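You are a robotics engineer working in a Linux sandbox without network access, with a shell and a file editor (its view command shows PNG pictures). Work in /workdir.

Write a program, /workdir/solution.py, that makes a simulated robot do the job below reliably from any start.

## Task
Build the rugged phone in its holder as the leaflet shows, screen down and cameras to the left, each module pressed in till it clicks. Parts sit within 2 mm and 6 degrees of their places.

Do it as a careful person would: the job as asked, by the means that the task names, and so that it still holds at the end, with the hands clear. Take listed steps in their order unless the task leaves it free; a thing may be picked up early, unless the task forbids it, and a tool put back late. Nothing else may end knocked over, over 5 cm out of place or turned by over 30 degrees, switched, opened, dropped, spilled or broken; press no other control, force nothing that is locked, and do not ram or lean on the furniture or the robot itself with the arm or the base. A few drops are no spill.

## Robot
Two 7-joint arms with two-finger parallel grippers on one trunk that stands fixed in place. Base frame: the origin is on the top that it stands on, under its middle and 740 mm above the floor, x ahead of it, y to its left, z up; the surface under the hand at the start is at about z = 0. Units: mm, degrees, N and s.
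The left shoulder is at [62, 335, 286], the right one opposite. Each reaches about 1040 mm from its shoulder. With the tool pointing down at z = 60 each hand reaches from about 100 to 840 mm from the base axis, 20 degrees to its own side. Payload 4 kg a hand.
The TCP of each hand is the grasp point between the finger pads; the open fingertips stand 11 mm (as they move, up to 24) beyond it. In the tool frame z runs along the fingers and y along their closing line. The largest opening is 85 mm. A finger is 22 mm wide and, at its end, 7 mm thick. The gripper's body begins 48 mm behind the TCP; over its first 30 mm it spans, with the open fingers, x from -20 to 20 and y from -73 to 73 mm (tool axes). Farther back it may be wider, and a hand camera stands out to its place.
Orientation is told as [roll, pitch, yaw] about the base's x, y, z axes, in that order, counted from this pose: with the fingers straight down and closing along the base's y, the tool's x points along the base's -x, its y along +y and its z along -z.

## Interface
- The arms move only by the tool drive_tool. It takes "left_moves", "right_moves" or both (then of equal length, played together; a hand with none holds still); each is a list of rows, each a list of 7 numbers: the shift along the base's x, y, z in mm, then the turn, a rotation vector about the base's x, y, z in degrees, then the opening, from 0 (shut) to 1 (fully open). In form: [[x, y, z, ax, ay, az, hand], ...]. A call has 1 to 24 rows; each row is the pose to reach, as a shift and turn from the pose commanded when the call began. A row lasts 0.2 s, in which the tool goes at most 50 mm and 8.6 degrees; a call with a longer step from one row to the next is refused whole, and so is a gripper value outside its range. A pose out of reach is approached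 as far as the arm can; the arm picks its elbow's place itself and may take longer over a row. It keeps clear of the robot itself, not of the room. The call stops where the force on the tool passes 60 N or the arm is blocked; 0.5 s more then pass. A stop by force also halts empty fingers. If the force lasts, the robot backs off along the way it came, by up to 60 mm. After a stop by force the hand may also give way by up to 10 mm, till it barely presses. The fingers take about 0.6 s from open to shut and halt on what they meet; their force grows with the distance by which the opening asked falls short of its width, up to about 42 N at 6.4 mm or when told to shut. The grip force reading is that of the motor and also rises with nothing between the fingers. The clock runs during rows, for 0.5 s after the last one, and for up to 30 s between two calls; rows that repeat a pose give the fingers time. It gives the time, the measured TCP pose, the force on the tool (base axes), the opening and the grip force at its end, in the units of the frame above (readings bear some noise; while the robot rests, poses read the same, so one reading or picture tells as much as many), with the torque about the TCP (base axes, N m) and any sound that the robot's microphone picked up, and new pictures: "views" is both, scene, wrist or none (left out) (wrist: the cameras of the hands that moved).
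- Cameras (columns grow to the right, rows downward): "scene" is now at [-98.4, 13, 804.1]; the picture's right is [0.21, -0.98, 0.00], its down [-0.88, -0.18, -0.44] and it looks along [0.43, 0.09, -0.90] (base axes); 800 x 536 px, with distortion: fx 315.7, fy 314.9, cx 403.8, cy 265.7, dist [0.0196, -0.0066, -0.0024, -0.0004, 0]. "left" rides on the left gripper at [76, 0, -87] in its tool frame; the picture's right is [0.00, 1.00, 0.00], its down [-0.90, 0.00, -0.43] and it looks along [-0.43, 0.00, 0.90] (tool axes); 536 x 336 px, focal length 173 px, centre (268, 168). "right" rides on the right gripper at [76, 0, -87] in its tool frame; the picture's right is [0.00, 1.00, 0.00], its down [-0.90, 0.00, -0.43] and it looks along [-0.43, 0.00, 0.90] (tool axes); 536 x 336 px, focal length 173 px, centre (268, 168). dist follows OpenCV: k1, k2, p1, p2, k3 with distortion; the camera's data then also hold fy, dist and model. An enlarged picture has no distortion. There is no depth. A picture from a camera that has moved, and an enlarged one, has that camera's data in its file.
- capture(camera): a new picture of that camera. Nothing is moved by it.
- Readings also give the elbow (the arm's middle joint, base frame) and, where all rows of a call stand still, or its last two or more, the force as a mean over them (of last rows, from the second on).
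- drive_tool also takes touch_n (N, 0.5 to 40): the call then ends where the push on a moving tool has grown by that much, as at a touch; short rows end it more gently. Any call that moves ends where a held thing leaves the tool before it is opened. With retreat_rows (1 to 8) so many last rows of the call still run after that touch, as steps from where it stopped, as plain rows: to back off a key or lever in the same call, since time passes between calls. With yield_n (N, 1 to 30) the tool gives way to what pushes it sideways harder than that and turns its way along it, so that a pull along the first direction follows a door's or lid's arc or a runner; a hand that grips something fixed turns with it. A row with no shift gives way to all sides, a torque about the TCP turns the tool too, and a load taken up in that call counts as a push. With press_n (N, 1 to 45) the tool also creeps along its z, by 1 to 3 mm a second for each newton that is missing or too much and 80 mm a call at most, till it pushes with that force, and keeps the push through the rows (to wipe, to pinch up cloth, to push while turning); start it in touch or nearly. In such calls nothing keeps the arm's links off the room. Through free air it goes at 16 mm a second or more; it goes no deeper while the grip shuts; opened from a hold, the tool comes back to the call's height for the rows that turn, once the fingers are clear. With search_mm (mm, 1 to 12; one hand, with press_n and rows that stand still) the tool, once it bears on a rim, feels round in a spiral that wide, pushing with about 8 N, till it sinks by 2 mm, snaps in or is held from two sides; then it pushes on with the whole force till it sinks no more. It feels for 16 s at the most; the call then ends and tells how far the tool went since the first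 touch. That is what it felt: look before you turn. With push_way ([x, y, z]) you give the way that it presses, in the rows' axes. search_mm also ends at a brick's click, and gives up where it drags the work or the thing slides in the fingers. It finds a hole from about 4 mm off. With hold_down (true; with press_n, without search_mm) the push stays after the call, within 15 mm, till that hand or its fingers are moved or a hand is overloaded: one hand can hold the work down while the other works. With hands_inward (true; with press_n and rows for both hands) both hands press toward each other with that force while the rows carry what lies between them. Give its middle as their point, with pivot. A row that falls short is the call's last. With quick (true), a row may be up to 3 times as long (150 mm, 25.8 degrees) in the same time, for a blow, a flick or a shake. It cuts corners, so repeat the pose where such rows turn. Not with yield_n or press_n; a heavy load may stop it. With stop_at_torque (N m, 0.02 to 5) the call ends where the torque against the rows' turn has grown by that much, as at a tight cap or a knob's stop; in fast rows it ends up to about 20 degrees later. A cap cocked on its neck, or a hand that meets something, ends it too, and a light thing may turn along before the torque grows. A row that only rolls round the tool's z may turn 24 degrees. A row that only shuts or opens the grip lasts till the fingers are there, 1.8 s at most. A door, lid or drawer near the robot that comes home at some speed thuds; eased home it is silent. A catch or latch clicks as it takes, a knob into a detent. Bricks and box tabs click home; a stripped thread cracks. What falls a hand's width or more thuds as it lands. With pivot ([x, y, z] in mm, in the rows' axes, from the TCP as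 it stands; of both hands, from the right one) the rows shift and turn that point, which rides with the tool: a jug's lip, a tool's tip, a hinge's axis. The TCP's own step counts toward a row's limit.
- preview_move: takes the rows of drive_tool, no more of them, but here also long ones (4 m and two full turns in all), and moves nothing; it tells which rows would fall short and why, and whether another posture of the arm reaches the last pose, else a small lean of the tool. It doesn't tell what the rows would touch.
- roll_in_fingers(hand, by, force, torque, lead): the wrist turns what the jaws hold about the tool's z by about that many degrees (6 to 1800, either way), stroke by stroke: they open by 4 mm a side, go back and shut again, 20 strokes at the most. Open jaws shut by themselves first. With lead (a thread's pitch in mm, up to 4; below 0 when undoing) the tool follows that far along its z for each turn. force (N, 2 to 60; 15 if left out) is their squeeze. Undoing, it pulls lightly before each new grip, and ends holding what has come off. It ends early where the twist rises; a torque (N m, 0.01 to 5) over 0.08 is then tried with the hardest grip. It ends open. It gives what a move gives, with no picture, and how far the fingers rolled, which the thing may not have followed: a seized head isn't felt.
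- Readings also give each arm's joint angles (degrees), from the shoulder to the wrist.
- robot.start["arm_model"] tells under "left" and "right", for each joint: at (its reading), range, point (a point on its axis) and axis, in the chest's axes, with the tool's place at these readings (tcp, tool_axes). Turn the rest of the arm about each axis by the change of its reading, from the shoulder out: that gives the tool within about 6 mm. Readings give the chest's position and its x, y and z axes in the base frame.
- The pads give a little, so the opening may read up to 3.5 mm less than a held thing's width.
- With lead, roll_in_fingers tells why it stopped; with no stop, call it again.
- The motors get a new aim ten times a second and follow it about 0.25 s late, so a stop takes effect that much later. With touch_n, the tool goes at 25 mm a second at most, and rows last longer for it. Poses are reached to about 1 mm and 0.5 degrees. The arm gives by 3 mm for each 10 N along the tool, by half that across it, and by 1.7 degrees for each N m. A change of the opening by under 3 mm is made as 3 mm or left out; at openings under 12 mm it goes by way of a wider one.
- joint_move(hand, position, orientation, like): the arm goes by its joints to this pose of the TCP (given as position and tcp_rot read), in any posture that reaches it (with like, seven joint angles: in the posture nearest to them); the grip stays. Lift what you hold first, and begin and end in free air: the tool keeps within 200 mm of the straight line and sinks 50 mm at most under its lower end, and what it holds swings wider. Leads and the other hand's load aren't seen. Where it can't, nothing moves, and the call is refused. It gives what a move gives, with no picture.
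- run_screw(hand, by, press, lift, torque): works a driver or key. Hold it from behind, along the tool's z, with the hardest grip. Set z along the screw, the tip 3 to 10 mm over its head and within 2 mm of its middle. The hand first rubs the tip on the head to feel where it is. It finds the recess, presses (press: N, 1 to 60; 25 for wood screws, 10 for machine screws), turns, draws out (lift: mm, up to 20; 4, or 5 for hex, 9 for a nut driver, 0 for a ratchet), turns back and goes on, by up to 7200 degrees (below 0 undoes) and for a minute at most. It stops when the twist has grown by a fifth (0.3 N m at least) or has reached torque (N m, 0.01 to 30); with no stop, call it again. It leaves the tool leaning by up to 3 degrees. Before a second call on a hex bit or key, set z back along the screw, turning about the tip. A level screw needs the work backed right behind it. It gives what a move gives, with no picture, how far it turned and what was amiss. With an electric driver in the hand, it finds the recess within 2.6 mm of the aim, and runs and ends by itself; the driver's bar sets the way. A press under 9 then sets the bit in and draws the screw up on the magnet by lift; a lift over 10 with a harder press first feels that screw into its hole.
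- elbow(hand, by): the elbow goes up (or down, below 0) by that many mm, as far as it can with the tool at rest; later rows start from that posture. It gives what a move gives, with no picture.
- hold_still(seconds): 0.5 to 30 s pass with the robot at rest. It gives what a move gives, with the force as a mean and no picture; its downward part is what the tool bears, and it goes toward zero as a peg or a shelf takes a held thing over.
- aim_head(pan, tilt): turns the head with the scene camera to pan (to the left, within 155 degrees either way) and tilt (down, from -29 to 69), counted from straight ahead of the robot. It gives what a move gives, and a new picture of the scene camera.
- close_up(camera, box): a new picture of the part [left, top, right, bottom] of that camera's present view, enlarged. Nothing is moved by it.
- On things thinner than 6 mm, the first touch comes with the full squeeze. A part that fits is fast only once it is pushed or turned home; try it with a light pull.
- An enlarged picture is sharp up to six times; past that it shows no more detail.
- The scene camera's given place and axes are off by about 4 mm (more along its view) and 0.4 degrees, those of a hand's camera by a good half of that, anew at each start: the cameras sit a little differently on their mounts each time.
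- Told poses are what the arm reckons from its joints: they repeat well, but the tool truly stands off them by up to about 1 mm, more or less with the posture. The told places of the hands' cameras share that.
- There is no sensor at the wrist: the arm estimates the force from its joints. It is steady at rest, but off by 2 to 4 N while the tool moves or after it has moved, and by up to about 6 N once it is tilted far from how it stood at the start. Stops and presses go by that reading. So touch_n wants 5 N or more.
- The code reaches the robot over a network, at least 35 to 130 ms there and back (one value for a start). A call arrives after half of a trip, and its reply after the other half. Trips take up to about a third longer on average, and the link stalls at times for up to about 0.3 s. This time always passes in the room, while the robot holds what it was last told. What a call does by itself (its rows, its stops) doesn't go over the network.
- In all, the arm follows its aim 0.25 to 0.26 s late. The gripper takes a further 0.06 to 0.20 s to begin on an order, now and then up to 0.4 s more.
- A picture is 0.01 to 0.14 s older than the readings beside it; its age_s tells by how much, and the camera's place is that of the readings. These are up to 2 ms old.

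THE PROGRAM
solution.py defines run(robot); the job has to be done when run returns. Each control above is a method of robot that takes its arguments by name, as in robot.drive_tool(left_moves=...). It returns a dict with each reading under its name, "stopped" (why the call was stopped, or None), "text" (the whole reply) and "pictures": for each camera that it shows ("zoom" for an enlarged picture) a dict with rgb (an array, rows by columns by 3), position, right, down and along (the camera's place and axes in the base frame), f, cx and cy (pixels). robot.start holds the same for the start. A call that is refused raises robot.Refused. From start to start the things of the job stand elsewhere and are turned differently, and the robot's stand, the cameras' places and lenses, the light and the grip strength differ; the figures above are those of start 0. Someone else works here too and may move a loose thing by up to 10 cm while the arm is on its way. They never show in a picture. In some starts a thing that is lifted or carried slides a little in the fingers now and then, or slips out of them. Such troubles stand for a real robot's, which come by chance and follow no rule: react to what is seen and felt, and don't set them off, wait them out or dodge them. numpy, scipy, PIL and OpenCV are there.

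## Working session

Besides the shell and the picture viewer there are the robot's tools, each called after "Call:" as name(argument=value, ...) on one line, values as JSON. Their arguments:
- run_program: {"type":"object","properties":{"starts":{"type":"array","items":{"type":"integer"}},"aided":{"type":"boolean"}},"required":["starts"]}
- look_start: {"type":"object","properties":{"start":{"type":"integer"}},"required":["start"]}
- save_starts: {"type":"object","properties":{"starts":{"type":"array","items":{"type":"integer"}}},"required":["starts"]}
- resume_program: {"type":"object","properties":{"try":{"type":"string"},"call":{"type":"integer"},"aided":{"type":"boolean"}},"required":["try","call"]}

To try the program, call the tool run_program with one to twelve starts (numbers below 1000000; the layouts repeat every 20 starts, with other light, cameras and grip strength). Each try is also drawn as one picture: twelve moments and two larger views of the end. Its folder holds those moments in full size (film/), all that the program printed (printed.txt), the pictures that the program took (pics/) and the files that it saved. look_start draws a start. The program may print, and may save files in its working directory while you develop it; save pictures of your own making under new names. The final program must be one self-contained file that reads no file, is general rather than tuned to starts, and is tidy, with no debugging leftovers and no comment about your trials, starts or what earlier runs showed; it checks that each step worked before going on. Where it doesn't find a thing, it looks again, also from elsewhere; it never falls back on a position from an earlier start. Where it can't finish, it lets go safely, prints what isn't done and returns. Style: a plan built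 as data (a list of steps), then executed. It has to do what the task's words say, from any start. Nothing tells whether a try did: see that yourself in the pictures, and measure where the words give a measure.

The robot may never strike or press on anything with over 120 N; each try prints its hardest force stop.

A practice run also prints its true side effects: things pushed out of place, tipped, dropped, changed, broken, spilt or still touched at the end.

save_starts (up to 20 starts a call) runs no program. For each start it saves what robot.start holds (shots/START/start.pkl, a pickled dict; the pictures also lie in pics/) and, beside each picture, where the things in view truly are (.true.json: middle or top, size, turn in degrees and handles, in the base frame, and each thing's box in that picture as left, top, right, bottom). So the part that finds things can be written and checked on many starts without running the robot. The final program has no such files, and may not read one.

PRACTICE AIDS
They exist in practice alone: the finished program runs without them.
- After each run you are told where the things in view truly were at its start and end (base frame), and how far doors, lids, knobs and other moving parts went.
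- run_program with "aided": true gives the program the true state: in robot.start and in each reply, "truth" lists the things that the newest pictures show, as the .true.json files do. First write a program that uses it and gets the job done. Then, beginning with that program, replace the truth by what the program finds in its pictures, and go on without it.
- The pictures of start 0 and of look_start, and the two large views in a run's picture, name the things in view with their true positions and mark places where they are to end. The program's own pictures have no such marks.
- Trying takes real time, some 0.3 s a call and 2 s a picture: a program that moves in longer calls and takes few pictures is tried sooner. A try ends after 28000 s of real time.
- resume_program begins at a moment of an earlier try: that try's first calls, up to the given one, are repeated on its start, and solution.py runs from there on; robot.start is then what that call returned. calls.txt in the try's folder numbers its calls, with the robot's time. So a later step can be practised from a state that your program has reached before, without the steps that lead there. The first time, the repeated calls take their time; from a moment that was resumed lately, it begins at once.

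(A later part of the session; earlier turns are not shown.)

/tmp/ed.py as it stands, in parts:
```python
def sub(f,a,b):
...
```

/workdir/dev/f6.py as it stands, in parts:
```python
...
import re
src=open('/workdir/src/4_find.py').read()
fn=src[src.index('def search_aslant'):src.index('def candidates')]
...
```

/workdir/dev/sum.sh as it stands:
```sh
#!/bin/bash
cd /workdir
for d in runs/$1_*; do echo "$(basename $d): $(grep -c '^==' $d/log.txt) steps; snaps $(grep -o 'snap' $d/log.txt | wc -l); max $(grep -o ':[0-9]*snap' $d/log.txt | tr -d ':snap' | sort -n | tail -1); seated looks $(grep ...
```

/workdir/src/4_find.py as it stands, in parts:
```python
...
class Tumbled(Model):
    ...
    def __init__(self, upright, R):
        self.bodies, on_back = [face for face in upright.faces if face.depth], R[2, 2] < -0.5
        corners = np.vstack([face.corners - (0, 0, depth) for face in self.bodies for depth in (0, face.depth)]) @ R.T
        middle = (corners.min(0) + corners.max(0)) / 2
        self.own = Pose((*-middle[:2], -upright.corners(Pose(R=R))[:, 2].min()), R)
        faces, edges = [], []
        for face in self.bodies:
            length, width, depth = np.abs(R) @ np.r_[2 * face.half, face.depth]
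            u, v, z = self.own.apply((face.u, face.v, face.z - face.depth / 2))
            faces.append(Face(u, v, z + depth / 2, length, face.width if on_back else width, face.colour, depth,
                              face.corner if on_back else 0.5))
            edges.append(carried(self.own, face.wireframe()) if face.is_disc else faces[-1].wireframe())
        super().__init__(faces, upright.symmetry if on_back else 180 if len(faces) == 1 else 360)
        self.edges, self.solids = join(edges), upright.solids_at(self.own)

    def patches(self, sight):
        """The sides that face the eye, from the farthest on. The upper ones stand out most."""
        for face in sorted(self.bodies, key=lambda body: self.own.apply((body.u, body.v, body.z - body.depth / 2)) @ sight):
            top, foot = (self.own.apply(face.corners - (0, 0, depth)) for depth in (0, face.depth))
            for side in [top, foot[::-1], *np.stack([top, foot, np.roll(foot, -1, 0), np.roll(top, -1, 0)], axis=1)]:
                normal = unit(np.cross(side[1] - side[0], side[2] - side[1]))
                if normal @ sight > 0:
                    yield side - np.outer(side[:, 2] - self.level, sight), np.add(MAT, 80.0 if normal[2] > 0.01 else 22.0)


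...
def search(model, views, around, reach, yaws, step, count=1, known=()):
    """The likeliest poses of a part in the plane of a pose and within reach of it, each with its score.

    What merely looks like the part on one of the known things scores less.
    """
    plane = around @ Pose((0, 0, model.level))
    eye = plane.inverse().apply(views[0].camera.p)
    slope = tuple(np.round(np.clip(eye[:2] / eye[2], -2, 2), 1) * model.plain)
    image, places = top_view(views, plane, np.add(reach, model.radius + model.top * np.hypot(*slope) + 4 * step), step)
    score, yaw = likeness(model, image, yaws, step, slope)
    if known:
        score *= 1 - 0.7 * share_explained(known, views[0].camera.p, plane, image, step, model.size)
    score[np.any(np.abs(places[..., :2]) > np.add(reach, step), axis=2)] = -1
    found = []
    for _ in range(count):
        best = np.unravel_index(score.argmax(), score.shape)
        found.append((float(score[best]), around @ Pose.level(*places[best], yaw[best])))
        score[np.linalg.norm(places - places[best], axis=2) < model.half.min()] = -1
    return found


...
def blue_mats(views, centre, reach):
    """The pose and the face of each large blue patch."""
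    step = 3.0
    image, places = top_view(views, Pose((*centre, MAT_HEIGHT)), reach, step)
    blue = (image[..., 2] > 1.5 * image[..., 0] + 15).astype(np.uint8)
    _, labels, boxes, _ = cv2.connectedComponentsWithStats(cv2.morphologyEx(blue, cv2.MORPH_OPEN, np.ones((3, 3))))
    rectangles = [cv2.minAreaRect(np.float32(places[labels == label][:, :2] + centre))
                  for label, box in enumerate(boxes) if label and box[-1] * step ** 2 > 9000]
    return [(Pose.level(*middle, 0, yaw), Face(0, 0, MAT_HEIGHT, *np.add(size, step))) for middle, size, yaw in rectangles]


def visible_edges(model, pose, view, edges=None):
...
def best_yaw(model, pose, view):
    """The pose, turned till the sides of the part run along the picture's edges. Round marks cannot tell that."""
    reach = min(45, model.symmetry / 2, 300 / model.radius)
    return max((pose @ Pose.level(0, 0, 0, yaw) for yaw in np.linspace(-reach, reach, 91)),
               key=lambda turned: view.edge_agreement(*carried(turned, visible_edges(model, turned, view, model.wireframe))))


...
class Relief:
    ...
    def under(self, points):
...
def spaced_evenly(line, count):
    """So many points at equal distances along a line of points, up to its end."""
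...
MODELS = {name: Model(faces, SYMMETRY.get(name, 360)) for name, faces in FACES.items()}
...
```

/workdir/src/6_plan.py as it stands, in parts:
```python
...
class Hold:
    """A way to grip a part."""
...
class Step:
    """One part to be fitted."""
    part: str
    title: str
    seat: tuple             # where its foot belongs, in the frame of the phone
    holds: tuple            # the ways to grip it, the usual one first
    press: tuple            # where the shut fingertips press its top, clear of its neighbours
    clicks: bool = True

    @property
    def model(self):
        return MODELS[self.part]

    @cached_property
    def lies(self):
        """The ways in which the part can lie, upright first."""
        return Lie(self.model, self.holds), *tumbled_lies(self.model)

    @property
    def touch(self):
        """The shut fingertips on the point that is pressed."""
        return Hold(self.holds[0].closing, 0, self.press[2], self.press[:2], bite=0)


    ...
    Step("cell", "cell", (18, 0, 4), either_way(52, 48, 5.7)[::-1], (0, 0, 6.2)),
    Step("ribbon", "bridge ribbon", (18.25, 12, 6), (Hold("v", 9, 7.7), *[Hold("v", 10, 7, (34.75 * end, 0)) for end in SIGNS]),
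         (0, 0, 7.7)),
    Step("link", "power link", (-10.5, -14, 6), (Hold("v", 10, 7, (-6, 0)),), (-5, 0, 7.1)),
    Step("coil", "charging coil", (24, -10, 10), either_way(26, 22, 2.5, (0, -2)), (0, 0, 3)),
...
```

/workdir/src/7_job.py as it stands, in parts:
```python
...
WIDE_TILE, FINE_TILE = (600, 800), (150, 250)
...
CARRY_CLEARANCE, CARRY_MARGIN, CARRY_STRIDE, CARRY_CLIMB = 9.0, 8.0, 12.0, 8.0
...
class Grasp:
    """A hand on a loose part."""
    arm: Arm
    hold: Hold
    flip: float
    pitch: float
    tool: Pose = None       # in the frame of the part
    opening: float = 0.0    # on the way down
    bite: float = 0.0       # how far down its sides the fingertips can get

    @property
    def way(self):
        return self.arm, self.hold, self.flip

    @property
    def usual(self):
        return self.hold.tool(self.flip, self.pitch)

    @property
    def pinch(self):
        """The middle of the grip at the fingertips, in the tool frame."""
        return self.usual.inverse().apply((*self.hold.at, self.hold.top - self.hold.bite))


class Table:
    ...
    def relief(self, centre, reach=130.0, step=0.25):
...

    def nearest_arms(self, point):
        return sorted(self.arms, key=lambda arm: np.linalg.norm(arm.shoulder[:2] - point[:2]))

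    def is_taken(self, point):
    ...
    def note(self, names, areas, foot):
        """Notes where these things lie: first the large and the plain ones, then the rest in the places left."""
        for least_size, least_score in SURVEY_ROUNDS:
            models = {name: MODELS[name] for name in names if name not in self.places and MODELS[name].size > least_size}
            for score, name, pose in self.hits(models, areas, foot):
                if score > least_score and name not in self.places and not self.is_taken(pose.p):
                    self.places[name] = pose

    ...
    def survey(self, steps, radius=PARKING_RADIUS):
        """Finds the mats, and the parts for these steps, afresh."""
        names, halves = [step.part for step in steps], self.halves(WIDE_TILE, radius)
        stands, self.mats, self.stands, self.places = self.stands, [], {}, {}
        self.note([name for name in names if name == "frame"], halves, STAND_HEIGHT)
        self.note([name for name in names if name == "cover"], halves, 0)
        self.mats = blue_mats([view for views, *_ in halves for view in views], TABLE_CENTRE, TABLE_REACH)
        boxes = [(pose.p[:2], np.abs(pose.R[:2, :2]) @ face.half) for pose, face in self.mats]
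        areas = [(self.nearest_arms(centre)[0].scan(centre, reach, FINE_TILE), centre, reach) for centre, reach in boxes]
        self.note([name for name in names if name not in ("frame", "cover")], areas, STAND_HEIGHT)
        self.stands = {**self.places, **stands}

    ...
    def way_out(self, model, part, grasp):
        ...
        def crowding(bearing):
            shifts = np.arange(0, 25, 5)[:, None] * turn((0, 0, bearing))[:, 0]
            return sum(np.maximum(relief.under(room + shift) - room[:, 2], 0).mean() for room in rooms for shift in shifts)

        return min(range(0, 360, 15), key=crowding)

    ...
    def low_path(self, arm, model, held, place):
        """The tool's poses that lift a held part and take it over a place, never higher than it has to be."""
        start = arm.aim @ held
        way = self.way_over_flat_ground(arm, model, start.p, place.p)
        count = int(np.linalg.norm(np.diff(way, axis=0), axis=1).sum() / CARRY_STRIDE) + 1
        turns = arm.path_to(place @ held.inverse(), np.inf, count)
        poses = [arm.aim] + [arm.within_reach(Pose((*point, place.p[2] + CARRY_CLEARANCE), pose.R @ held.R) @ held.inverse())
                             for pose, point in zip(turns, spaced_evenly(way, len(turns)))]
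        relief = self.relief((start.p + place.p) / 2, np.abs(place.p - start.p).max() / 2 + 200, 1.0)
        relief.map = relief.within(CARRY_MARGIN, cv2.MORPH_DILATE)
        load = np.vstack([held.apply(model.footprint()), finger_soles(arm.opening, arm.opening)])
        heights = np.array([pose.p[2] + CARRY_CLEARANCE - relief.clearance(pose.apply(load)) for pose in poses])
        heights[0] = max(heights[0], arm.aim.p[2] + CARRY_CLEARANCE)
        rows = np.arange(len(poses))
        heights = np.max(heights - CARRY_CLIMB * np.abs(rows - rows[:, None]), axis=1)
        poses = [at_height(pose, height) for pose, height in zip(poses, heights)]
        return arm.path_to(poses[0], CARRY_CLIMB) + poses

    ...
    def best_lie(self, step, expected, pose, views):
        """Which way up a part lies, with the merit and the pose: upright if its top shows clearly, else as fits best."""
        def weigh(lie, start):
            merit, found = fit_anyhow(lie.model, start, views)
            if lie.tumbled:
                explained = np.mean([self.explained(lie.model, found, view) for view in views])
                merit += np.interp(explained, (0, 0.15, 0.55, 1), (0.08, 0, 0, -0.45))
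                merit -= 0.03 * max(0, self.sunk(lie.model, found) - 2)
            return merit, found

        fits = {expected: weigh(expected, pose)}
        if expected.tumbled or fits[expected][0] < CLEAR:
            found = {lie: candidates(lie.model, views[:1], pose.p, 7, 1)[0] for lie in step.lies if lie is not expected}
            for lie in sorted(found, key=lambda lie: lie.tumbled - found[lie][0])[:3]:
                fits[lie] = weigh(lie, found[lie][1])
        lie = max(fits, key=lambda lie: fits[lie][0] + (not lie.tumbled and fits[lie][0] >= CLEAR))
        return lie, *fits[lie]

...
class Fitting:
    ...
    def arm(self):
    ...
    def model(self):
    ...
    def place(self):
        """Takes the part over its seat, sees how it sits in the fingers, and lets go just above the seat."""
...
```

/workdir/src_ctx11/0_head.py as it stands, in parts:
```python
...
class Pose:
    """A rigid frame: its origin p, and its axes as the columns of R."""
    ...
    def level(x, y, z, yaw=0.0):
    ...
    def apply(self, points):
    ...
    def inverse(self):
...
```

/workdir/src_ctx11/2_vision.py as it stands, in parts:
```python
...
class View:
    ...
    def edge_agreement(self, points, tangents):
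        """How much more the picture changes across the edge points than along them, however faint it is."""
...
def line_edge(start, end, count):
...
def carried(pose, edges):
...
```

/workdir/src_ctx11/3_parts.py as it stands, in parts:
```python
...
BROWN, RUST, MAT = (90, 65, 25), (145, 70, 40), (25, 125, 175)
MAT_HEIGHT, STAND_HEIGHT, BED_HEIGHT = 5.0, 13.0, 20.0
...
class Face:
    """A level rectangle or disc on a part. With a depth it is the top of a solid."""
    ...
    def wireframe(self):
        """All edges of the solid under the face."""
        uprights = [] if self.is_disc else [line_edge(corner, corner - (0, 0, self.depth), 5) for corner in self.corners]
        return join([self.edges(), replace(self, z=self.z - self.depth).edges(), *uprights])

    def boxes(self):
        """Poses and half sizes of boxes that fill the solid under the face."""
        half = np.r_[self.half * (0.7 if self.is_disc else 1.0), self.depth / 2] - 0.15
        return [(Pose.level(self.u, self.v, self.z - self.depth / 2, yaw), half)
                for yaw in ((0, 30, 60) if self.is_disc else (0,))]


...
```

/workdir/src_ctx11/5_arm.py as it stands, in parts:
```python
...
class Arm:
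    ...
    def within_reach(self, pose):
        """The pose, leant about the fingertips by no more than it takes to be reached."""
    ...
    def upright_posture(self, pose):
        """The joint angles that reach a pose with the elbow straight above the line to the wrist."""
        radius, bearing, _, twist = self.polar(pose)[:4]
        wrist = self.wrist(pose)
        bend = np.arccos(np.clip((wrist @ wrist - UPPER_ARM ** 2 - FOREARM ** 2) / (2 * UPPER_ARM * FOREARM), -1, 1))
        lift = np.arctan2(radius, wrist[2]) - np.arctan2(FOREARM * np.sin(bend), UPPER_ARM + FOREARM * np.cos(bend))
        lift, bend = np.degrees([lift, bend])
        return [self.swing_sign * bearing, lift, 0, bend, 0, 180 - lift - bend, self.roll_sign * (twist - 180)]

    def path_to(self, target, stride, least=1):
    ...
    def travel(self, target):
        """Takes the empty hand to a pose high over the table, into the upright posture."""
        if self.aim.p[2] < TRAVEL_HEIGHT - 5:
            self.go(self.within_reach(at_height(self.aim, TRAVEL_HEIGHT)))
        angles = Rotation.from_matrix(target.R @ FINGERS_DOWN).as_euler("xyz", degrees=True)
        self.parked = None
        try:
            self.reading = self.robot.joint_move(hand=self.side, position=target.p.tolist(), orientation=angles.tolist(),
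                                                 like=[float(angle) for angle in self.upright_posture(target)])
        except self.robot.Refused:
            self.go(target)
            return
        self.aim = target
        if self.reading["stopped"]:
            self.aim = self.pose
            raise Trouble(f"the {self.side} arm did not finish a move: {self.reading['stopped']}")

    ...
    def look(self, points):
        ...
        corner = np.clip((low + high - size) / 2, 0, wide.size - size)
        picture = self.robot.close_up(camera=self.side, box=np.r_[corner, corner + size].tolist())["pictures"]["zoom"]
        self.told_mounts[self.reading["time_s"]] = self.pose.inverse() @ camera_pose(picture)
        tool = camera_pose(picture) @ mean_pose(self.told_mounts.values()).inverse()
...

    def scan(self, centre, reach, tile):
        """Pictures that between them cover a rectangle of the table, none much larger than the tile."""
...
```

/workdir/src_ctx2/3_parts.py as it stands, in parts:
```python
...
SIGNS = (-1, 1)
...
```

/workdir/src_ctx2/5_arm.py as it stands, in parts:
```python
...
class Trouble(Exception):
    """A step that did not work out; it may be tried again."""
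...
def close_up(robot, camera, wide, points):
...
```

```bash
cd /workdir/dev && cp -r ../src ../src_ctx12a && python - <<'E'
from ed import sub
sub('3_parts.py','''    @cached_property
    def corners(self):
''','''    @property
    def core(self):
        """The middle of the solid under the face."""
        return self.u, self.v, self.z - self.depth / 2

    @cached_property
    def corners(self):
''')
sub('3_parts.py','''        uprights = [] if self.is_disc else [line_edge(corner, corner - (0, 0, self.depth), 5) for corner in self.corners]
''','''        uprights = [line_edge(corner, corner - (0, 0, self.depth), 5) for corner in self.corners if not self.is_disc]
''')
sub('3_parts.py','''        return [(Pose.level(self.u, self.v, self.z - self.depth / 2, yaw), half)
                for yaw in ((0, 30, 60) if self.is_disc else (0,))]
''','''        return [(Pose.level(*self.core, yaw), half) for yaw in ((0, 30, 60) if self.is_disc else (0,))]
''')
sub('4_find.py','''            u, v, z = self.own.apply((face.u, face.v, face.z - face.depth / 2))
''','''            u, v, z = self.own.apply(face.core)
''')
sub('4_find.py','''self.own.apply((body.u, body.v, body.z - body.depth / 2)) @ sight''','''self.own.apply(body.core) @ sight''')
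sub('4_find.py','''                    yield side - np.outer(side[:, 2] - self.level, sight), np.add(MAT, 80.0 if normal[2] > 0.01 else 22.0)
''','''                    shade = np.add(MAT, 80.0 if normal[2] > 0.01 else 22.0)
                    yield side - np.outer(side[:, 2] - self.level, sight), shade
''')
sub('4_find.py','''    found = []
    for _, pose in search(model, views, Pose(centre), reach, np.arange(0, model.symmetry, turn_step), rough, count, known):
''','''    rough_yaws, found = np.arange(0, model.symmetry, turn_step), []
    for _, pose in search(model, views, Pose(centre), reach, rough_yaws, rough, count, known):
''')
sub('4_find.py','''    return [(Pose.level(*middle, 0, yaw), Face(0, 0, MAT_HEIGHT, *np.add(size, step))) for middle, size, yaw in rectangles]
''','''    return [(Pose.level(*middle, 0, yaw), Face(0, 0, MAT_HEIGHT, *np.add(size, step)))
            for middle, size, yaw in rectangles]
''')
sub('4_find.py','''    reach = min(45, model.symmetry / 2, 300 / model.radius)
    return max((pose @ Pose.level(0, 0, 0, yaw) for yaw in np.linspace(-reach, reach, 91)),
               key=lambda turned: view.edge_agreement(*carried(turned, visible_edges(model, turned, view, model.wireframe))))
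''','''    def agreement(turned):
        return view.edge_agreement(*carried(turned, visible_edges(model, turned, view, model.wireframe)))

    reach = min(45, model.symmetry / 2, 300 / model.radius)
    return max((pose @ Pose.level(0, 0, 0, yaw) for yaw in np.linspace(-reach, reach, 91)), key=agreement)
''')
sub('5_arm.py','''            self.reading = self.robot.joint_move(hand=self.side, position=target.p.tolist(), orientation=angles.tolist(),
                                                 like=[float(angle) for angle in self.upright_posture(target)])
''','''            self.reading = self.robot.joint_move(hand=self.side, position=target.p.tolist(),
                                                 orientation=angles.tolist(), like=self.upright_posture(target))
''')
sub('5_arm.py','''        return [self.swing_sign * bearing, lift, 0, bend, 0, 180 - lift - bend, self.roll_sign * (twist - 180)]
''','''        angles = self.swing_sign * bearing, lift, 0, bend, 0, 180 - lift - bend, self.roll_sign * (twist - 180)
        return [float(angle) for angle in angles]
''')
sub('5_arm.py','''        picture = self.robot.close_up(camera=self.side, box=np.r_[corner, corner + size].tolist())["pictures"]["zoom"]
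''','''        try:
            reply = self.robot.close_up(camera=self.side, box=np.r_[corner, corner + size].tolist())
        except self.robot.Refused as refusal:
            raise Trouble(f"the {self.side} camera gave no picture: {refusal}") from refusal
        picture = reply["pictures"]["zoom"]
''')
sub('6_plan.py','''    Step("ribbon", "bridge ribbon", (18.25, 12, 6), (Hold("v", 9, 7.7), *[Hold("v", 10, 7, (34.75 * end, 0)) for end in SIGNS]),
         (0, 0, 7.7)),
''','''    Step("ribbon", "bridge ribbon", (18.25, 12, 6),
         (Hold("v", 9, 7.7), *[Hold("v", 10, 7, (34.75 * end, 0)) for end in SIGNS]), (0, 0, 7.7)),
''')
sub('7_job.py','''            models = {name: MODELS[name] for name in names if name not in self.places and MODELS[name].size > least_size}
''','''            models = {name: MODELS[name] for name in names
                      if name not in self.places and MODELS[name].size > least_size}
''')
sub('7_job.py','''        areas = [(self.nearest_arms(centre)[0].scan(centre, reach, FINE_TILE), centre, reach) for centre, reach in boxes]
''','''        areas = [(self.nearest_arm(centre).scan(centre, reach, FINE_TILE), centre, reach) for centre, reach in boxes]
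''')
sub('7_job.py','''    def nearest_arms(self, point):
        return sorted(self.arms, key=lambda arm: np.linalg.norm(arm.shoulder[:2] - point[:2]))
''','''    def nearest_arm(self, point):
        return min(self.arms, key=lambda arm: np.linalg.norm(arm.shoulder[:2] - point[:2]))
''')
sub('7_job.py','''            return sum(np.maximum(relief.under(room + shift) - room[:, 2], 0).mean() for room in rooms for shift in shifts)
''','''            return sum(np.maximum(relief.under(room + shift) - room[:, 2], 0).mean()
                       for room, shift in product(rooms, shifts))
''')
sub('7_job.py','''        poses = [arm.aim] + [arm.within_reach(Pose((*point, place.p[2] + CARRY_CLEARANCE), pose.R @ held.R) @ held.inverse())
                             for pose, point in zip(turns, spaced_evenly(way, len(turns)))]
''','''        parts = [Pose((*point, place.p[2] + CARRY_CLEARANCE), pose.R @ held.R)
                 for pose, point in zip(turns, spaced_evenly(way, len(turns)))]
        poses = [arm.aim] + [arm.within_reach(part @ held.inverse()) for part in parts]
''')
sub('7_job.py','''        """Which way up a part lies, with the merit and the pose: upright if its top shows clearly, else as fits best."""
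''','''        """How a part lies, with the merit and the pose: upright if its top shows clearly, else as fits best."""
''')
E
cd ..; grep -n "nearest_arms" src/*.py; python final.py; ./mk.sh
```

```text
1955 lines; longest 120 ; log left: 0
```

Call:
run_program(starts=[124,125,126,127,128,129,130,131,132,133,134,135])

```text
start 124: the program ran to its end; ended at 1247 s after 875 calls; force stops 0; side effects: none; picture: runs/065_start124/film.png
truly, at the start (base frame, mm): screen frame middle [220.0, -3.0, 16.0], turned -95.0 degrees; vibration coin motor middle [275.0, 300.0, 15.0], turned -110.0 degrees; earpiece middle [348.0, 335.0, 16.0], turned -112.0 degrees; antenna block middle [395.0, 268.0, 16.0], turned -112.0 degrees; main board middle [367.0, -212.0, 16.0], turned -116.0 degrees; charge board middle [408.0, 319.0, 16.0], turned -101.0 degrees; loudspeaker middle [248.0, 200.0, 16.0], turned -104.0 degrees; copper shield middle [381.0, 218.0, 15.0], turned -107.0 degrees; card module middle [261.0, 250.0, 15.0], turned -100.0 degrees; large camera middle [335.0, 284.0, 17.0], turned -106.0 degrees; medium camera middle [288.0, 351.0, 16.0], turned -112.0 degrees; small camera middle [368.0, 168.0, 16.0], turned -105.0 degrees; phone cell middle [292.0, -174.0, 17.0], turned -117.0 degrees; charging coil middle [255.0, -240.0, 14.0], turned -115.0 degrees; red power link middle [320.0, 228.0, 17.0], turned -105.0 degrees; orange bridge ribbon middle [314.0, -301.0, 17.0], turned -119.0 degrees
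truly, at the end (base frame, mm): screen frame middle [373.0, 30.0, 23.0], turned -90.0 degrees; vibration coin motor middle [355.0, 97.0, 26.0], turned -138.0 degrees; earpiece middle [373.0, 97.0, 27.0], turned -90.0 degrees; antenna block middle [391.0, 97.0, 27.0], turned -90.0 degrees; main board middle [373.0, 65.0, 27.0], turned -90.0 degrees; charge board middle [386.0, -29.0, 27.0], turned -88.0 degrees; loudspeaker middle [360.0, -29.0, 27.0], turned -90.0 degrees; copper shield middle [390.0, 61.0, 28.0], turned -90.0 degrees; card module middle [356.0, 61.0, 28.0], turned -90.0 degrees; large camera middle [356.0, 81.0, 29.0], turned -89.0 degrees; medium camera middle [373.0, 81.0, 29.0], turned -89.0 degrees; phone cell middle [373.0, 12.0, 28.0], turned -90.0 degrees; red power link middle [359.0, 40.0, 29.0], turned -90.0 degrees; orange bridge ribbon middle [385.0, 12.0, 29.0], turned -90.0 degrees; green back cover middle [373.0, 30.0, 31.0], turned -90.0 degrees; camera window middle [373.0, 81.0, 38.0], turned -91.0 degrees

start 125: the program ran to its end; ended at 1439 s after 932 calls; force stops 0; side effects: none; picture: runs/065_start125/film.png
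truly, at the start (base frame, mm): screen frame middle [228.0, -21.0, 16.0], turned -74.0 degrees; earpiece middle [397.0, 322.0, 16.0], turned -83.0 degrees; antenna block middle [470.0, 286.0, 16.0], turned -83.0 degrees; main board middle [301.0, -248.0, 16.0], turned -77.0 degrees; charge board middle [457.0, 337.0, 16.0], turned -71.0 degrees; loudspeaker middle [375.0, 155.0, 16.0], turned -74.0 degrees; copper shield middle [483.0, 236.0, 15.0], turned -78.0 degrees; card module middle [362.0, 205.0, 15.0], turned -70.0 degrees; large camera middle [410.0, 271.0, 17.0], turned -77.0 degrees; medium camera middle [337.0, 306.0, 16.0], turned -83.0 degrees; small camera middle [495.0, 186.0, 16.0], turned -75.0 degrees; phone cell middle [219.0, -265.0, 17.0], turned -79.0 degrees; charging coil middle [231.0, -340.0, 14.0], turned -76.0 degrees; red power link middle [424.0, 215.0, 17.0], turned -76.0 degrees; orange bridge ribbon middle [315.0, -351.0, 17.0], turned -80.0 degrees; green back cover middle [478.0, 31.0, 7.0], turned -87.0 degrees
truly, at the end (base frame, mm): screen frame middle [373.0, -20.0, 23.0], turned -90.0 degrees; earpiece middle [373.0, 48.0, 27.0], turned -90.0 degrees; main board middle [373.0, 16.0, 27.0], turned -90.0 degrees; charge board middle [386.0, -78.0, 27.0], turned -90.0 degrees; loudspeaker middle [360.0, -78.0, 27.0], turned -90.0 degrees; copper shield middle [390.0, 12.0, 28.0], turned -91.0 degrees; card module middle [356.0, 12.0, 28.0], turned -90.0 degrees; large camera middle [356.0, 31.0, 29.0], turned -89.0 degrees; medium camera middle [373.0, 31.0, 29.0], turned -90.0 degrees; phone cell middle [373.0, -38.0, 28.0], turned -90.0 degrees; red power link middle [359.0, -9.0, 29.0], turned -92.0 degrees; orange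 bridge ribbon middle [385.0, -38.0, 29.0], turned -90.0 degrees; green back cover middle [373.0, -20.0, 31.0], turned -90.0 degrees; camera window middle [373.0, 31.0, 38.0], turned -90.0 degrees; fingerprint reader middle [373.0, 4.0, 38.0], turned -78.0 degrees; orange finger grip middle [373.0, -48.0, 38.0], turned -90.0 degrees

start 126: the program ran to its end; ended at 1296 s after 878 calls; force stops 0; side effects: none; picture: runs/065_start126/film.png
truly, at the start (base frame, mm): screen frame middle [209.0, -41.0, 16.0], turned -108.0 degrees; earpiece middle [245.0, 315.0, 16.0], turned -73.0 degrees; antenna block middle [323.0, 293.0, 16.0], turned -73.0 degrees; main board middle [363.0, -236.0, 16.0], turned -85.0 degrees; charge board middle [302.0, 340.0, 16.0], turned -61.0 degrees; loudspeaker middle [253.0, 147.0, 16.0], turned -64.0 degrees; copper shield middle [345.0, 246.0, 15.0], turned -68.0 degrees; card module middle [232.0, 194.0, 15.0], turned -60.0 degrees; large camera middle [267.0, 267.0, 17.0], turned -67.0 degrees; medium camera middle [189.0, 289.0, 16.0], turned -73.0 degrees; small camera middle [366.0, 198.0, 16.0], turned -65.0 degrees; phone cell middle [279.0, -242.0, 17.0], turned -87.0 degrees; charging coil middle [280.0, -318.0, 14.0], turned -84.0 degrees; red power link middle [291.0, 215.0, 17.0], turned -66.0 degrees; orange bridge ribbon middle [362.0, -340.0, 17.0], turned -88.0 degrees; green back cover middle [462.0, 15.0, 7.0], turned -83.0 degrees
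truly, at the end (base frame, mm): screen frame middle [373.0, -20.0, 23.0], turned -90.0 degrees; antenna block middle [391.0, 48.0, 27.0], turned -89.0 degrees; main board middle [373.0, 16.0, 27.0], turned -91.0 degrees; charge board middle [386.0, -78.0, 27.0], turned -90.0 degrees; loudspeaker middle [360.0, -78.0, 27.0], turned -90.0 degrees; copper shield middle [390.0, 12.0, 28.0], turned -90.0 degrees; large camera middle [357.0, 31.0, 29.0], turned -90.0 degrees; small camera middle [390.0, 31.0, 29.0], turned -93.0 degrees; phone cell middle [373.0, -38.0, 28.0], turned -90.0 degrees; red power link middle [359.0, -9.0, 29.0], turned -90.0 degrees; orange bridge ribbon middle [385.0, -38.0, 29.0], turned -90.0 degrees; green back cover middle [373.0, -20.0, 31.0], turned -90.0 degrees; camera window middle [373.0, 31.0, 38.0], turned -90.0 degrees; fingerprint reader middle [373.0, 4.0, 38.0], turned -65.0 degrees; orange finger grip middle [373.0, -48.0, 38.0], turned -90.0 degrees

start 127: the program ran to its end; ended at 1380 s after 917 calls; force stops 0; side effects: none; picture: runs/065_start127/film.png
truly, at the start (base frame, mm): screen frame middle [212.0, 200.0, 16.0], turned -64.0 degrees; earpiece middle [304.0, 519.0, 16.0], turned -126.0 degrees; antenna block middle [332.0, 444.0, 16.0], turned -126.0 degrees; main board middle [232.0, -20.0, 16.0], turned -77.0 degrees; charge board middle [358.0, 489.0, 16.0], turned -115.0 degrees; loudspeaker middle [173.0, 413.0, 16.0], turned -118.0 degrees; copper shield middle [307.0, 398.0, 15.0], turned -121.0 degrees; card module middle [199.0, 459.0, 15.0], turned -114.0 degrees; large camera middle [278.0, 474.0, 17.0], turned -120.0 degrees; medium camera middle [249.0, 549.0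, 16.0], turned -127.0 degrees; small camera middle [282.0, 353.0, 16.0], turned -119.0 degrees; phone cell middle [150.0, -38.0, 17.0], turned -79.0 degrees; charging coil middle [162.0, -113.0, 14.0], turned -76.0 degrees; red power link middle [250.0, 423.0, 17.0], turned -120.0 degrees; orange bridge ribbon middle [246.0, -124.0, 17.0], turned -80.0 degrees; green back cover middle [484.0, 125.0, 7.0], turned -95.0 degrees
truly, at the end (base frame, mm): screen frame middle [373.0, 180.0, 23.0], turned -90.0 degrees; main board middle [373.0, 215.0, 27.0], turned -90.0 degrees; charge board middle [386.0, 121.0, 27.0], turned -89.0 degrees; loudspeaker middle [360.0, 121.0, 27.0], turned -90.0 degrees; copper shield middle [390.0, 211.0, 28.0], turned -90.0 degrees; card module middle [356.0, 211.0, 28.0], turned -92.0 degrees; large camera middle [356.0, 231.0, 29.0], turned -90.0 degrees; medium camera middle [373.0, 231.0, 29.0], turned -89.0 degrees; red power link middle [359.0, 190.0, 29.0], turned -90.0 degrees; green back cover middle [373.0, 180.0, 31.0], turned -90.0 degrees; camera window middle [373.0, 231.0, 38.0], turned -90.0 degrees; fingerprint reader middle [373.0, 204.0, 38.0], turned -122.0 degrees; orange finger grip middle [373.0, 152.0, 38.0], turned -91.0 degrees

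start 128: the program ran to its end; ended at 1319 s after 910 calls; force stops 0; side effects: none; picture: runs/065_start128/film.png
truly, at the start (base frame, mm): screen frame middle [214.0, -9.0, 16.0], turned -104.0 degrees; earpiece middle [364.0, 289.0, 16.0], turned -123.0 degrees; main board middle [286.0, -206.0, 16.0], turned -66.0 degrees; charge board middle [420.0, 262.0, 16.0], turned -111.0 degrees; loudspeaker middle [240.0, 176.0, 16.0], turned -114.0 degrees; copper shield middle [375.0, 169.0, 15.0], turned -118.0 degrees; card module middle [263.0, 223.0, 15.0], turned -110.0 degrees; large camera middle [341.0, 242.0, 17.0], turned -117.0 degrees; medium camera middle [308.0, 316.0, 16.0], turned -123.0 degrees; phone cell middle [209.0, -239.0, 17.0], turned -68.0 degrees; charging coil middle [235.0, -311.0, 14.0], turned -65.0 degrees; red power link middle [316.0, 190.0, 17.0], turned -116.0 degrees; orange bridge ribbon middle [319.0, -305.0, 17.0], turned -69.0 degrees; green back cover middle [486.0, -42.0, 7.0], turned -98.0 degrees; camera window middle [272.0, -362.0, 15.0], turned -63.0 degrees; fingerprint reader middle [296.0, 149.0, 15.0], turned -122.0 degrees
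truly, at the end (base frame, mm): screen frame middle [373.0, -20.0, 23.0], turned -90.0 degrees; main board middle [373.0, 15.0, 27.0], turned -90.0 degrees; charge board middle [386.0, -79.0, 27.0], turned -91.0 degrees; loudspeaker middle [360.0, -79.0, 27.0], turned -90.0 degrees; copper shield middle [390.0, 11.0, 28.0], turned -90.0 degrees; card module middle [356.0, 11.0, 28.0], turned -90.0 degrees; large camera middle [356.0, 31.0, 29.0], turned -88.0 degrees; medium camera middle [373.0, 31.0, 29.0], turned -92.0 degrees; phone cell middle [373.0, -38.0, 28.0], turned -90.0 degrees; charging coil middle [363.0, -44.0, 32.0], turned -90.0 degrees; red power link middle [359.0, -10.0, 29.0], turned -90.0 degrees; orange bridge ribbon middle [385.0, -39.0, 29.0], turned -90.0 degrees; green back cover middle [373.0, -20.0, 31.0], turned -90.0 degrees; camera window middle [373.0, 31.0, 38.0], turned -90.0 degrees; fingerprint reader middle [373.0, 4.0, 38.0], turned -127.0 degrees; orange finger grip middle [373.0, -48.0, 38.0], turned -90.0 degrees

start 129: the program ran to its end; ended at 1377 s after 924 calls; force stops 0; side effects: none; picture: runs/065_start129/film.png
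truly, at the start (base frame, mm): screen frame middle [138.0, -111.0, 16.0], turned -17.0 degrees; vibration coin motor middle [79.0, 111.0, 15.0], turned -47.0 degrees; earpiece middle [82.0, 192.0, 16.0], turned -50.0 degrees; antenna block middle [162.0, 202.0, 16.0], turned -49.0 degrees; main board middle [382.0, -242.0, 16.0], turned -83.0 degrees; charge board middle [124.0, 237.0, 16.0], turned -38.0 degrees; loudspeaker middle [156.0, 41.0, 16.0], turned -41.0 degrees; copper shield middle [201.0, 167.0, 15.0], turned -44.0 degrees; card module middle [117.0, 76.0, 15.0], turned -37.0 degrees; large camera middle [121.0, 156.0, 17.0], turned -44.0 degrees; medium camera middle [40.0, 146.0, 16.0], turned -50.0 degrees; small camera middle [239.0, 132.0, 16.0], turned -42.0 degrees; phone cell middle [298.0, -250.0, 17.0], turned -85.0 degrees; charging coil middle [302.0, -326.0, 14.0], turned -82.0 degrees; red power link middle [163.0, 117.0, 17.0], turned -43.0 degrees; orange bridge ribbon middle [385.0, -346.0, 17.0], turned -86.0 degrees
truly, at the end (base frame, mm): screen frame middle [278.0, -33.0, 23.0], turned -45.0 degrees; main board middle [253.0, -8.0, 27.0], turned -45.0 degrees; orange bridge ribbon middle [300.0, -37.0, 29.0], turned -45.0 degrees; green back cover middle [278.0, -33.0, 31.0], turned -45.0 degrees; camera window middle [242.0, 3.0, 38.0], turned -45.0 degrees; fingerprint reader middle [261.0, -16.0, 38.0], turned -54.0 degrees; orange finger grip middle [298.0, -53.0, 38.0], turned -45.0 degrees

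start 130: the program ran to its end; ended at 1286 s after 879 calls; force stops 0; side effects: none; picture: runs/065_start130/film.png
truly, at the start (base frame, mm): screen frame middle [252.0, -71.0, 16.0], turned -70.0 degrees; earpiece middle [277.0, 326.0, 16.0], turned -74.0 degrees; antenna block middle [354.0, 303.0, 16.0], turned -74.0 degrees; main board middle [365.0, -260.0, 16.0], turned -84.0 degrees; charge board middle [334.0, 350.0, 16.0], turned -63.0 degrees; loudspeaker middle [281.0, 158.0, 16.0], turned -65.0 degrees; copper shield middle [375.0, 255.0, 15.0], turned -69.0 degrees; card module middle [261.0, 206.0, 15.0], turned -61.0 degrees; large camera middle [297.0, 278.0, 17.0], turned -68.0 degrees; medium camera middle [220.0, 302.0, 16.0], turned -74.0 degrees; small camera middle [395.0, 207.0, 16.0], turned -66.0 degrees; phone cell middle [282.0, -268.0, 17.0], turned -86.0 degrees; charging coil middle [284.0, -344.0, 14.0], turned -83.0 degrees; red power link middle [320.0, 225.0, 17.0], turned -67.0 degrees; orange bridge ribbon middle [366.0, -365.0, 17.0], turned -87.0 degrees; green back cover middle [473.0, 0.0, 7.0], turned -86.0 degrees
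truly, at the end (base frame, mm): screen frame middle [373.0, -20.0, 23.0], turned -90.0 degrees; antenna block middle [391.0, 48.0, 27.0], turned -90.0 degrees; main board middle [373.0, 16.0, 27.0], turned -90.0 degrees; charge board middle [386.0, -78.0, 27.0], turned -90.0 degrees; copper shield middle [390.0, 12.0, 28.0], turned -90.0 degrees; small camera middle [389.0, 31.0, 29.0], turned -90.0 degrees; orange bridge ribbon middle [385.0, -38.0, 29.0], turned -90.0 degrees; green back cover middle [373.0, -20.0, 31.0], turned -90.0 degrees; camera window middle [373.0, 31.0, 38.0], turned -90.0 degrees; fingerprint reader middle [373.0, 4.0, 38.0], turned -69.0 degrees; orange finger grip middle [373.0, -48.0, 38.0], turned -90.0 degrees

start 131: the program ran to its end; ended at 1257 s after 879 calls; force stops 0; side effects: none; picture: runs/065_start131/film.png
truly, at the start (base frame, mm): screen frame middle [231.0, -71.0, 16.0], turned -102.0 degrees; earpiece middle [240.0, 326.0, 16.0], turned -65.0 degrees; antenna block middle [320.0, 316.0, 16.0], turned -64.0 degrees; main board middle [286.0, -242.0, 16.0], turned -74.0 degrees; charge board middle [292.0, 359.0, 16.0], turned -53.0 degrees; loudspeaker middle [272.0, 161.0, 16.0], turned -56.0 degrees; copper shield middle [348.0, 272.0, 15.0], turned -59.0 degrees; card module middle [244.0, 205.0, 15.0], turned -52.0 degrees; large camera middle [268.0, 282.0, 17.0], turned -58.0 degrees; medium camera middle [188.0, 292.0, 16.0], turned -65.0 degrees; phone cell middle [205.0, -263.0, 17.0], turned -76.0 degrees; charging coil middle [220.0, -338.0, 14.0], turned -73.0 degrees; red power link middle [299.0, 233.0, 17.0], turned -58.0 degrees; orange bridge ribbon middle [304.0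, -344.0, 17.0], turned -77.0 degrees; green back cover middle [469.0, -35.0, 7.0], turned -91.0 degrees; camera window middle [249.0, -394.0, 15.0], turned -71.0 degrees
truly, at the end (base frame, mm): screen frame middle [373.0, -20.0, 23.0], turned -90.0 degrees; antenna block middle [391.0, 48.0, 27.0], turned -89.0 degrees; main board middle [373.0, 16.0, 27.0], turned -89.0 degrees; charge board middle [386.0, -78.0, 27.0], turned -90.0 degrees; loudspeaker middle [360.0, -78.0, 27.0], turned -90.0 degrees; copper shield middle [390.0, 12.0, 28.0], turned -90.0 degrees; large camera middle [356.0, 31.0, 29.0], turned -88.0 degrees; red power link middle [360.0, -9.0, 29.0], turned -90.0 degrees; orange bridge ribbon middle [386.0, -38.0, 29.0], turned -90.0 degrees; green back cover middle [373.0, -20.0, 31.0], turned -90.0 degrees; camera window middle [373.0, 31.0, 38.0], turned -91.0 degrees; fingerprint reader middle [373.0, 4.0, 38.0], turned -59.0 degrees; orange finger grip middle [373.0, -48.0, 38.0], turned -90.0 degrees

start 132: the program ran to its end; ended at 1349 s after 931 calls; force stops 0; side effects: none; picture: runs/065_start132/film.png
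truly, at the start (base frame, mm): screen frame middle [184.0, 129.0, 16.0], turned -117.0 degrees; vibration coin motor middle [254.0, 420.0, 15.0], turned -77.0 degrees; earpiece middle [298.0, 488.0, 16.0], turned -80.0 degrees; antenna block middle [373.0, 457.0, 16.0], turned -79.0 degrees; main board middle [240.0, -42.0, 16.0], turned -87.0 degrees; charge board middle [357.0, 507.0, 16.0], turned -68.0 degrees; loudspeaker middle [286.0, 321.0, 16.0], turned -71.0 degrees; copper shield middle [388.0, 408.0, 15.0], turned -74.0 degrees; card module middle [270.0, 370.0, 15.0], turned -67.0 degrees; large camera middle [314.0, 439.0, 17.0], turned -74.0 degrees; medium camera middle [239.0, 469.0, 16.0], turned -80.0 degrees; small camera middle [404.0, 358.0, 16.0], turned -72.0 degrees; phone cell middle [156.0, -46.0, 17.0], turned -88.0 degrees; charging coil middle [156.0, -122.0, 14.0], turned -85.0 degrees; red power link middle [331.0, 383.0, 17.0], turned -73.0 degrees; orange bridge ribbon middle [237.0, -146.0, 17.0], turned -89.0 degrees
truly, at the end (base frame, mm): screen frame middle [323.0, 130.0, 23.0], turned -90.0 degrees; antenna block middle [341.0, 197.0, 27.0], turned -90.0 degrees; charge board middle [336.0, 71.0, 27.0], turned -89.0 degrees; copper shield middle [340.0, 161.0, 28.0], turned -90.0 degrees; small camera middle [339.0, 181.0, 29.0], turned -90.0 degrees; green back cover middle [323.0, 130.0, 31.0], turned -90.0 degrees; camera window middle [323.0, 181.0, 38.0], turned -90.0 degrees; fingerprint reader middle [323.0, 154.0, 38.0], turned -69.0 degrees; orange finger grip middle [323.0, 102.0, 38.0], turned -90.0 degrees

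start 133: the program ran to its end; ended at 1242 s after 886 calls; force stops 0; side effects: none; picture: runs/065_start133/film.png
truly, at the start (base frame, mm): screen frame middle [236.0, -35.0, 16.0], turned -80.0 degrees; earpiece middle [269.0, 315.0, 16.0], turned -73.0 degrees; antenna block middle [347.0, 292.0, 16.0], turned -73.0 degrees; main board middle [328.0, -262.0, 16.0], turned -127.0 degrees; charge board middle [326.0, 340.0, 16.0], turned -62.0 degrees; loudspeaker middle [276.0, 147.0, 16.0], turned -64.0 degrees; copper shield middle [368.0, 245.0, 15.0], turned -68.0 degrees; card module middle [255.0, 194.0, 15.0], turned -61.0 degrees; large camera middle [291.0, 267.0, 17.0], turned -67.0 degrees; medium camera middle [213.0, 289.0, 16.0], turned -73.0 degrees; small camera middle [390.0, 198.0, 16.0], turned -66.0 degrees; phone cell middle [262.0, -211.0, 17.0], turned -129.0 degrees; charging coil middle [212.0, -268.0, 14.0], turned -126.0 degrees; red power link middle [314.0, 214.0, 17.0], turned -66.0 degrees; orange bridge ribbon middle [258.0, -339.0, 17.0], turned -130.0 degrees; green back cover middle [467.0, -46.0, 7.0], turned -80.0 degrees
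truly, at the end (base frame, mm): screen frame middle [373.0, -20.0, 23.0], turned -90.0 degrees; antenna block middle [391.0, 48.0, 27.0], turned -90.0 degrees; main board middle [373.0, 16.0, 27.0], turned -90.0 degrees; copper shield middle [390.0, 12.0, 28.0], turned -90.0 degrees; small camera middle [389.0, 31.0, 29.0], turned -90.0 degrees; green back cover middle [373.0, -20.0, 31.0], turned -90.0 degrees; camera window middle [373.0, 31.0, 38.0], turned -90.0 degrees; fingerprint reader middle [373.0, 4.0, 38.0], turned -77.0 degrees; orange finger grip middle [373.0, -48.0, 38.0], turned -90.0 degrees

start 134: the program ran to its end; ended at 1432 s after 629 calls; force stops 0; side effects: none; picture: runs/065_start134/film.png
truly, at the start (base frame, mm): screen frame middle [218.0, 171.0, 16.0], turned -53.0 degrees; earpiece middle [314.0, 475.0, 16.0], turned -128.0 degrees; antenna block middle [341.0, 399.0, 16.0], turned -127.0 degrees; main board middle [302.0, -51.0, 16.0], turned -115.0 degrees; charge board middle [368.0, 444.0, 16.0], turned -116.0 degrees; loudspeaker middle [182.0, 372.0, 16.0], turned -119.0 degrees; copper shield middle [315.0, 354.0, 15.0], turned -122.0 degrees; card module middle [208.0, 417.0, 15.0], turned -115.0 degrees; large camera middle [288.0, 431.0, 17.0], turned -122.0 degrees; medium camera middle [261.0, 507.0, 16.0], turned -128.0 degrees; small camera middle [289.0, 309.0, 16.0], turned -120.0 degrees; phone cell middle [226.0, -14.0, 17.0], turned -117.0 degrees; charging coil middle [189.0, -81.0, 14.0], turned -114.0 degrees; red power link middle [258.0, 380.0, 17.0], turned -121.0 degrees; orange bridge ribbon middle [249.0, -141.0, 17.0], turned -118.0 degrees; green back cover middle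 [476.0, 227.0, 7.0], turned -95.0 degrees
truly, at the end (base frame, mm): screen frame middle [373.0, 180.0, 23.0], turned -90.0 degrees; antenna block middle [390.0, 247.0, 27.0], turned -90.0 degrees; main board middle [373.0, 215.0, 27.0], turned -89.0 degrees; charge board middle [541.0, 172.0, 4.0], turned -87.0 degrees; loudspeaker middle [360.0, 121.0, 27.0], turned -90.0 degrees; copper shield middle [315.0, 354.0, 15.0], turned -122.0 degrees; card module middle [208.0, 417.0, 15.0], turned -115.0 degrees; large camera middle [288.0, 431.0, 17.0], turned -122.0 degrees; medium camera middle [261.0, 507.0, 16.0], turned -128.0 degrees; phone cell middle [226.0, -14.0, 17.0], turned -117.0 degrees; charging coil middle [189.0, -81.0, 14.0], turned -114.0 degrees; red power link middle [258.0, 380.0, 17.0], turned -121.0 degrees; orange bridge ribbon middle [249.0, -141.0, 17.0], turned -118.0 degrees; green back cover middle [476.0, 227.0, 7.0], turned -95.0 degrees; camera window middle [175.0, -143.0, 15.0], turned -112.0 degrees; orange finger grip middle [296.0, -164.0, 15.0], turned -115.0 degrees

start 135: the program ran to its end; ended at 1259 s after 882 calls; force stops 0; side effects: none; picture: runs/065_start135/film.png
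truly, at the start (base frame, mm): screen frame middle [256.0, 85.0, 16.0], turned -94.0 degrees; earpiece middle [425.0, 318.0, 16.0], turned -101.0 degrees; main board middle [400.0, -192.0, 16.0], turned -117.0 degrees; charge board middle [487.0, 313.0, 16.0], turned -90.0 degrees; loudspeaker middle [352.0, 167.0, 16.0], turned -93.0 degrees; copper shield middle [480.0, 209.0, 15.0], turned -96.0 degrees; card module middle [356.0, 218.0, 15.0], turned -89.0 degrees; large camera middle [422.0, 266.0, 17.0], turned -95.0 degrees; medium camera middle [364.0, 322.0, 16.0], turned -102.0 degrees; phone cell middle [326.0, -153.0, 17.0], turned -118.0 degrees; charging coil middle [287.0, -219.0, 14.0], turned -115.0 degrees; red power link middle [417.0, 208.0, 17.0], turned -95.0 degrees; orange bridge ribbon middle [345.0, -281.0, 17.0], turned -119.0 degrees; green back cover middle [473.0, 10.0, 7.0], turned -103.0 degrees; camera window middle [271.0, -280.0, 15.0], turned -113.0 degrees; fingerprint reader middle [414.0, 162.0, 15.0], turned -100.0 degrees
truly, at the end (base frame, mm): screen frame middle [373.0, 30.0, 23.0], turned -90.0 degrees; earpiece middle [373.0, 97.0, 27.0], turned -90.0 degrees; main board middle [373.0, 65.0, 27.0], turned -90.0 degrees; charge board middle [386.0, -29.0, 27.0], turned -91.0 degrees; loudspeaker middle [360.0, -29.0, 27.0], turned -90.0 degrees; copper shield middle [390.0, 61.0, 28.0], turned -90.0 degrees; card module middle [356.0, 61.0, 28.0], turned -90.0 degrees; large camera middle [356.0, 81.0, 29.0], turned -92.0 degrees; medium camera middle [373.0, 81.0, 29.0], turned -87.0 degrees; phone cell middle [373.0, 12.0, 28.0], turned -90.0 degrees; charging coil middle [363.0, 6.0, 32.0], turned -89.0 degrees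; red power link middle [359.0, 40.0, 29.0], turned -90.0 degrees; orange bridge ribbon middle [386.0, 12.0, 29.0], turned -90.0 degrees; green back cover middle [373.0, 30.0, 31.0], turned -90.0 degrees; camera window middle [373.0, 81.0, 38.0], turned -90.0 degrees; fingerprint reader middle [373.0, 54.0, 38.0], turned -98.0 degrees
```

```bash
cd /workdir; dev/sum.sh 065
```

```text
065_start124: 20 steps; snaps 19; max 45; seated looks 21
065_start125: 20 steps; snaps 19; max 40; seated looks 23
PRINT charge board: it has not landed on its seat
PRINT back cover: what lies there is something else
065_start126: 20 steps; snaps 20; max 35; seated looks 22
HEARD pop call 570 ['press', 'go', 'follow', 'drive']
065_start127: 20 steps; snaps 20; max 29; seated looks 23
HEARD pop call 570 ['press', 'go', 'follow', 'drive']
PRINT back cover: what lies there is something else
065_start128: 20 steps; snaps 20; max 31; seated looks 22
PRINT cell:  the held thing left the tool
HEARD pop call 606 ['press', 'go', 'follow', 'drive']
065_start129: 20 steps; snaps 19; max 46; seated looks 22
PRINT charge board: what lies there is something else
065_start130: 20 steps; snaps 19; max 29; seated looks 22
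065_start131: 20 steps; snaps 19; max 30; seated looks 22
065_start132: 20 steps; snaps 19; max 33; seated looks 22
PRINT card module:  the held thing left the tool
PRINT charging coil: it has not landed on its seat
PRINT charging coil: it is not where it was seen
PRINT charging coil: it is not where it was seen
065_start133: 20 steps; snaps 19; max 29; seated looks 21
065_start134: 7 steps; snaps 5; max 45; seated looks 8
PRINT charge board: it has not landed on its seat
PRINT charge board: what lies there is something else
PRINT charge board: what lies there is something else
PRINT charge board: what lies there is something else
PRINT charge board: what lies there is something else
PRINT charge board: what lies there is something else
PRINT charge board: what lies there is something else
PRINT charge board: what lies there is something else
PRINT charge board: what lies there is something else
PRINT charge board: what lies there is something else
PRINT charge board: what lies there is something else
REFUSED joint_move it found no way there; nothing moved
PRINT charge board: the left arm did not finish a move: out of reach
PRINT charge board: what lies there is something else
PRINT charge board: what lies there is something else
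PRINT charge board: what lies there is something else
PRINT charge board: what lies there is something else
PRINT charge board: what lies there is something else
PRINT charge board: what lies there is something else
PRINT charge board: what lies there is something else
PRINT charge board: what lies there is something else
PRINT charge board: what lies there is something else
PRINT charge board: what lies there is something else
PRINT charge board: it is not where it was seen
PRINT charge board: what lies there is something else
PRINT charge board: what lies there is something else
PRINT charge board: what lies there is something else
PRINT charge board: what lies there is something else
PRINT Stopped at the charge board: it is not to be seen. Not fitted: charge board, card module, copper shield, small camera, medium camera, large came
065_start135: 20 steps; snaps 19; max 35; seated looks 21
```

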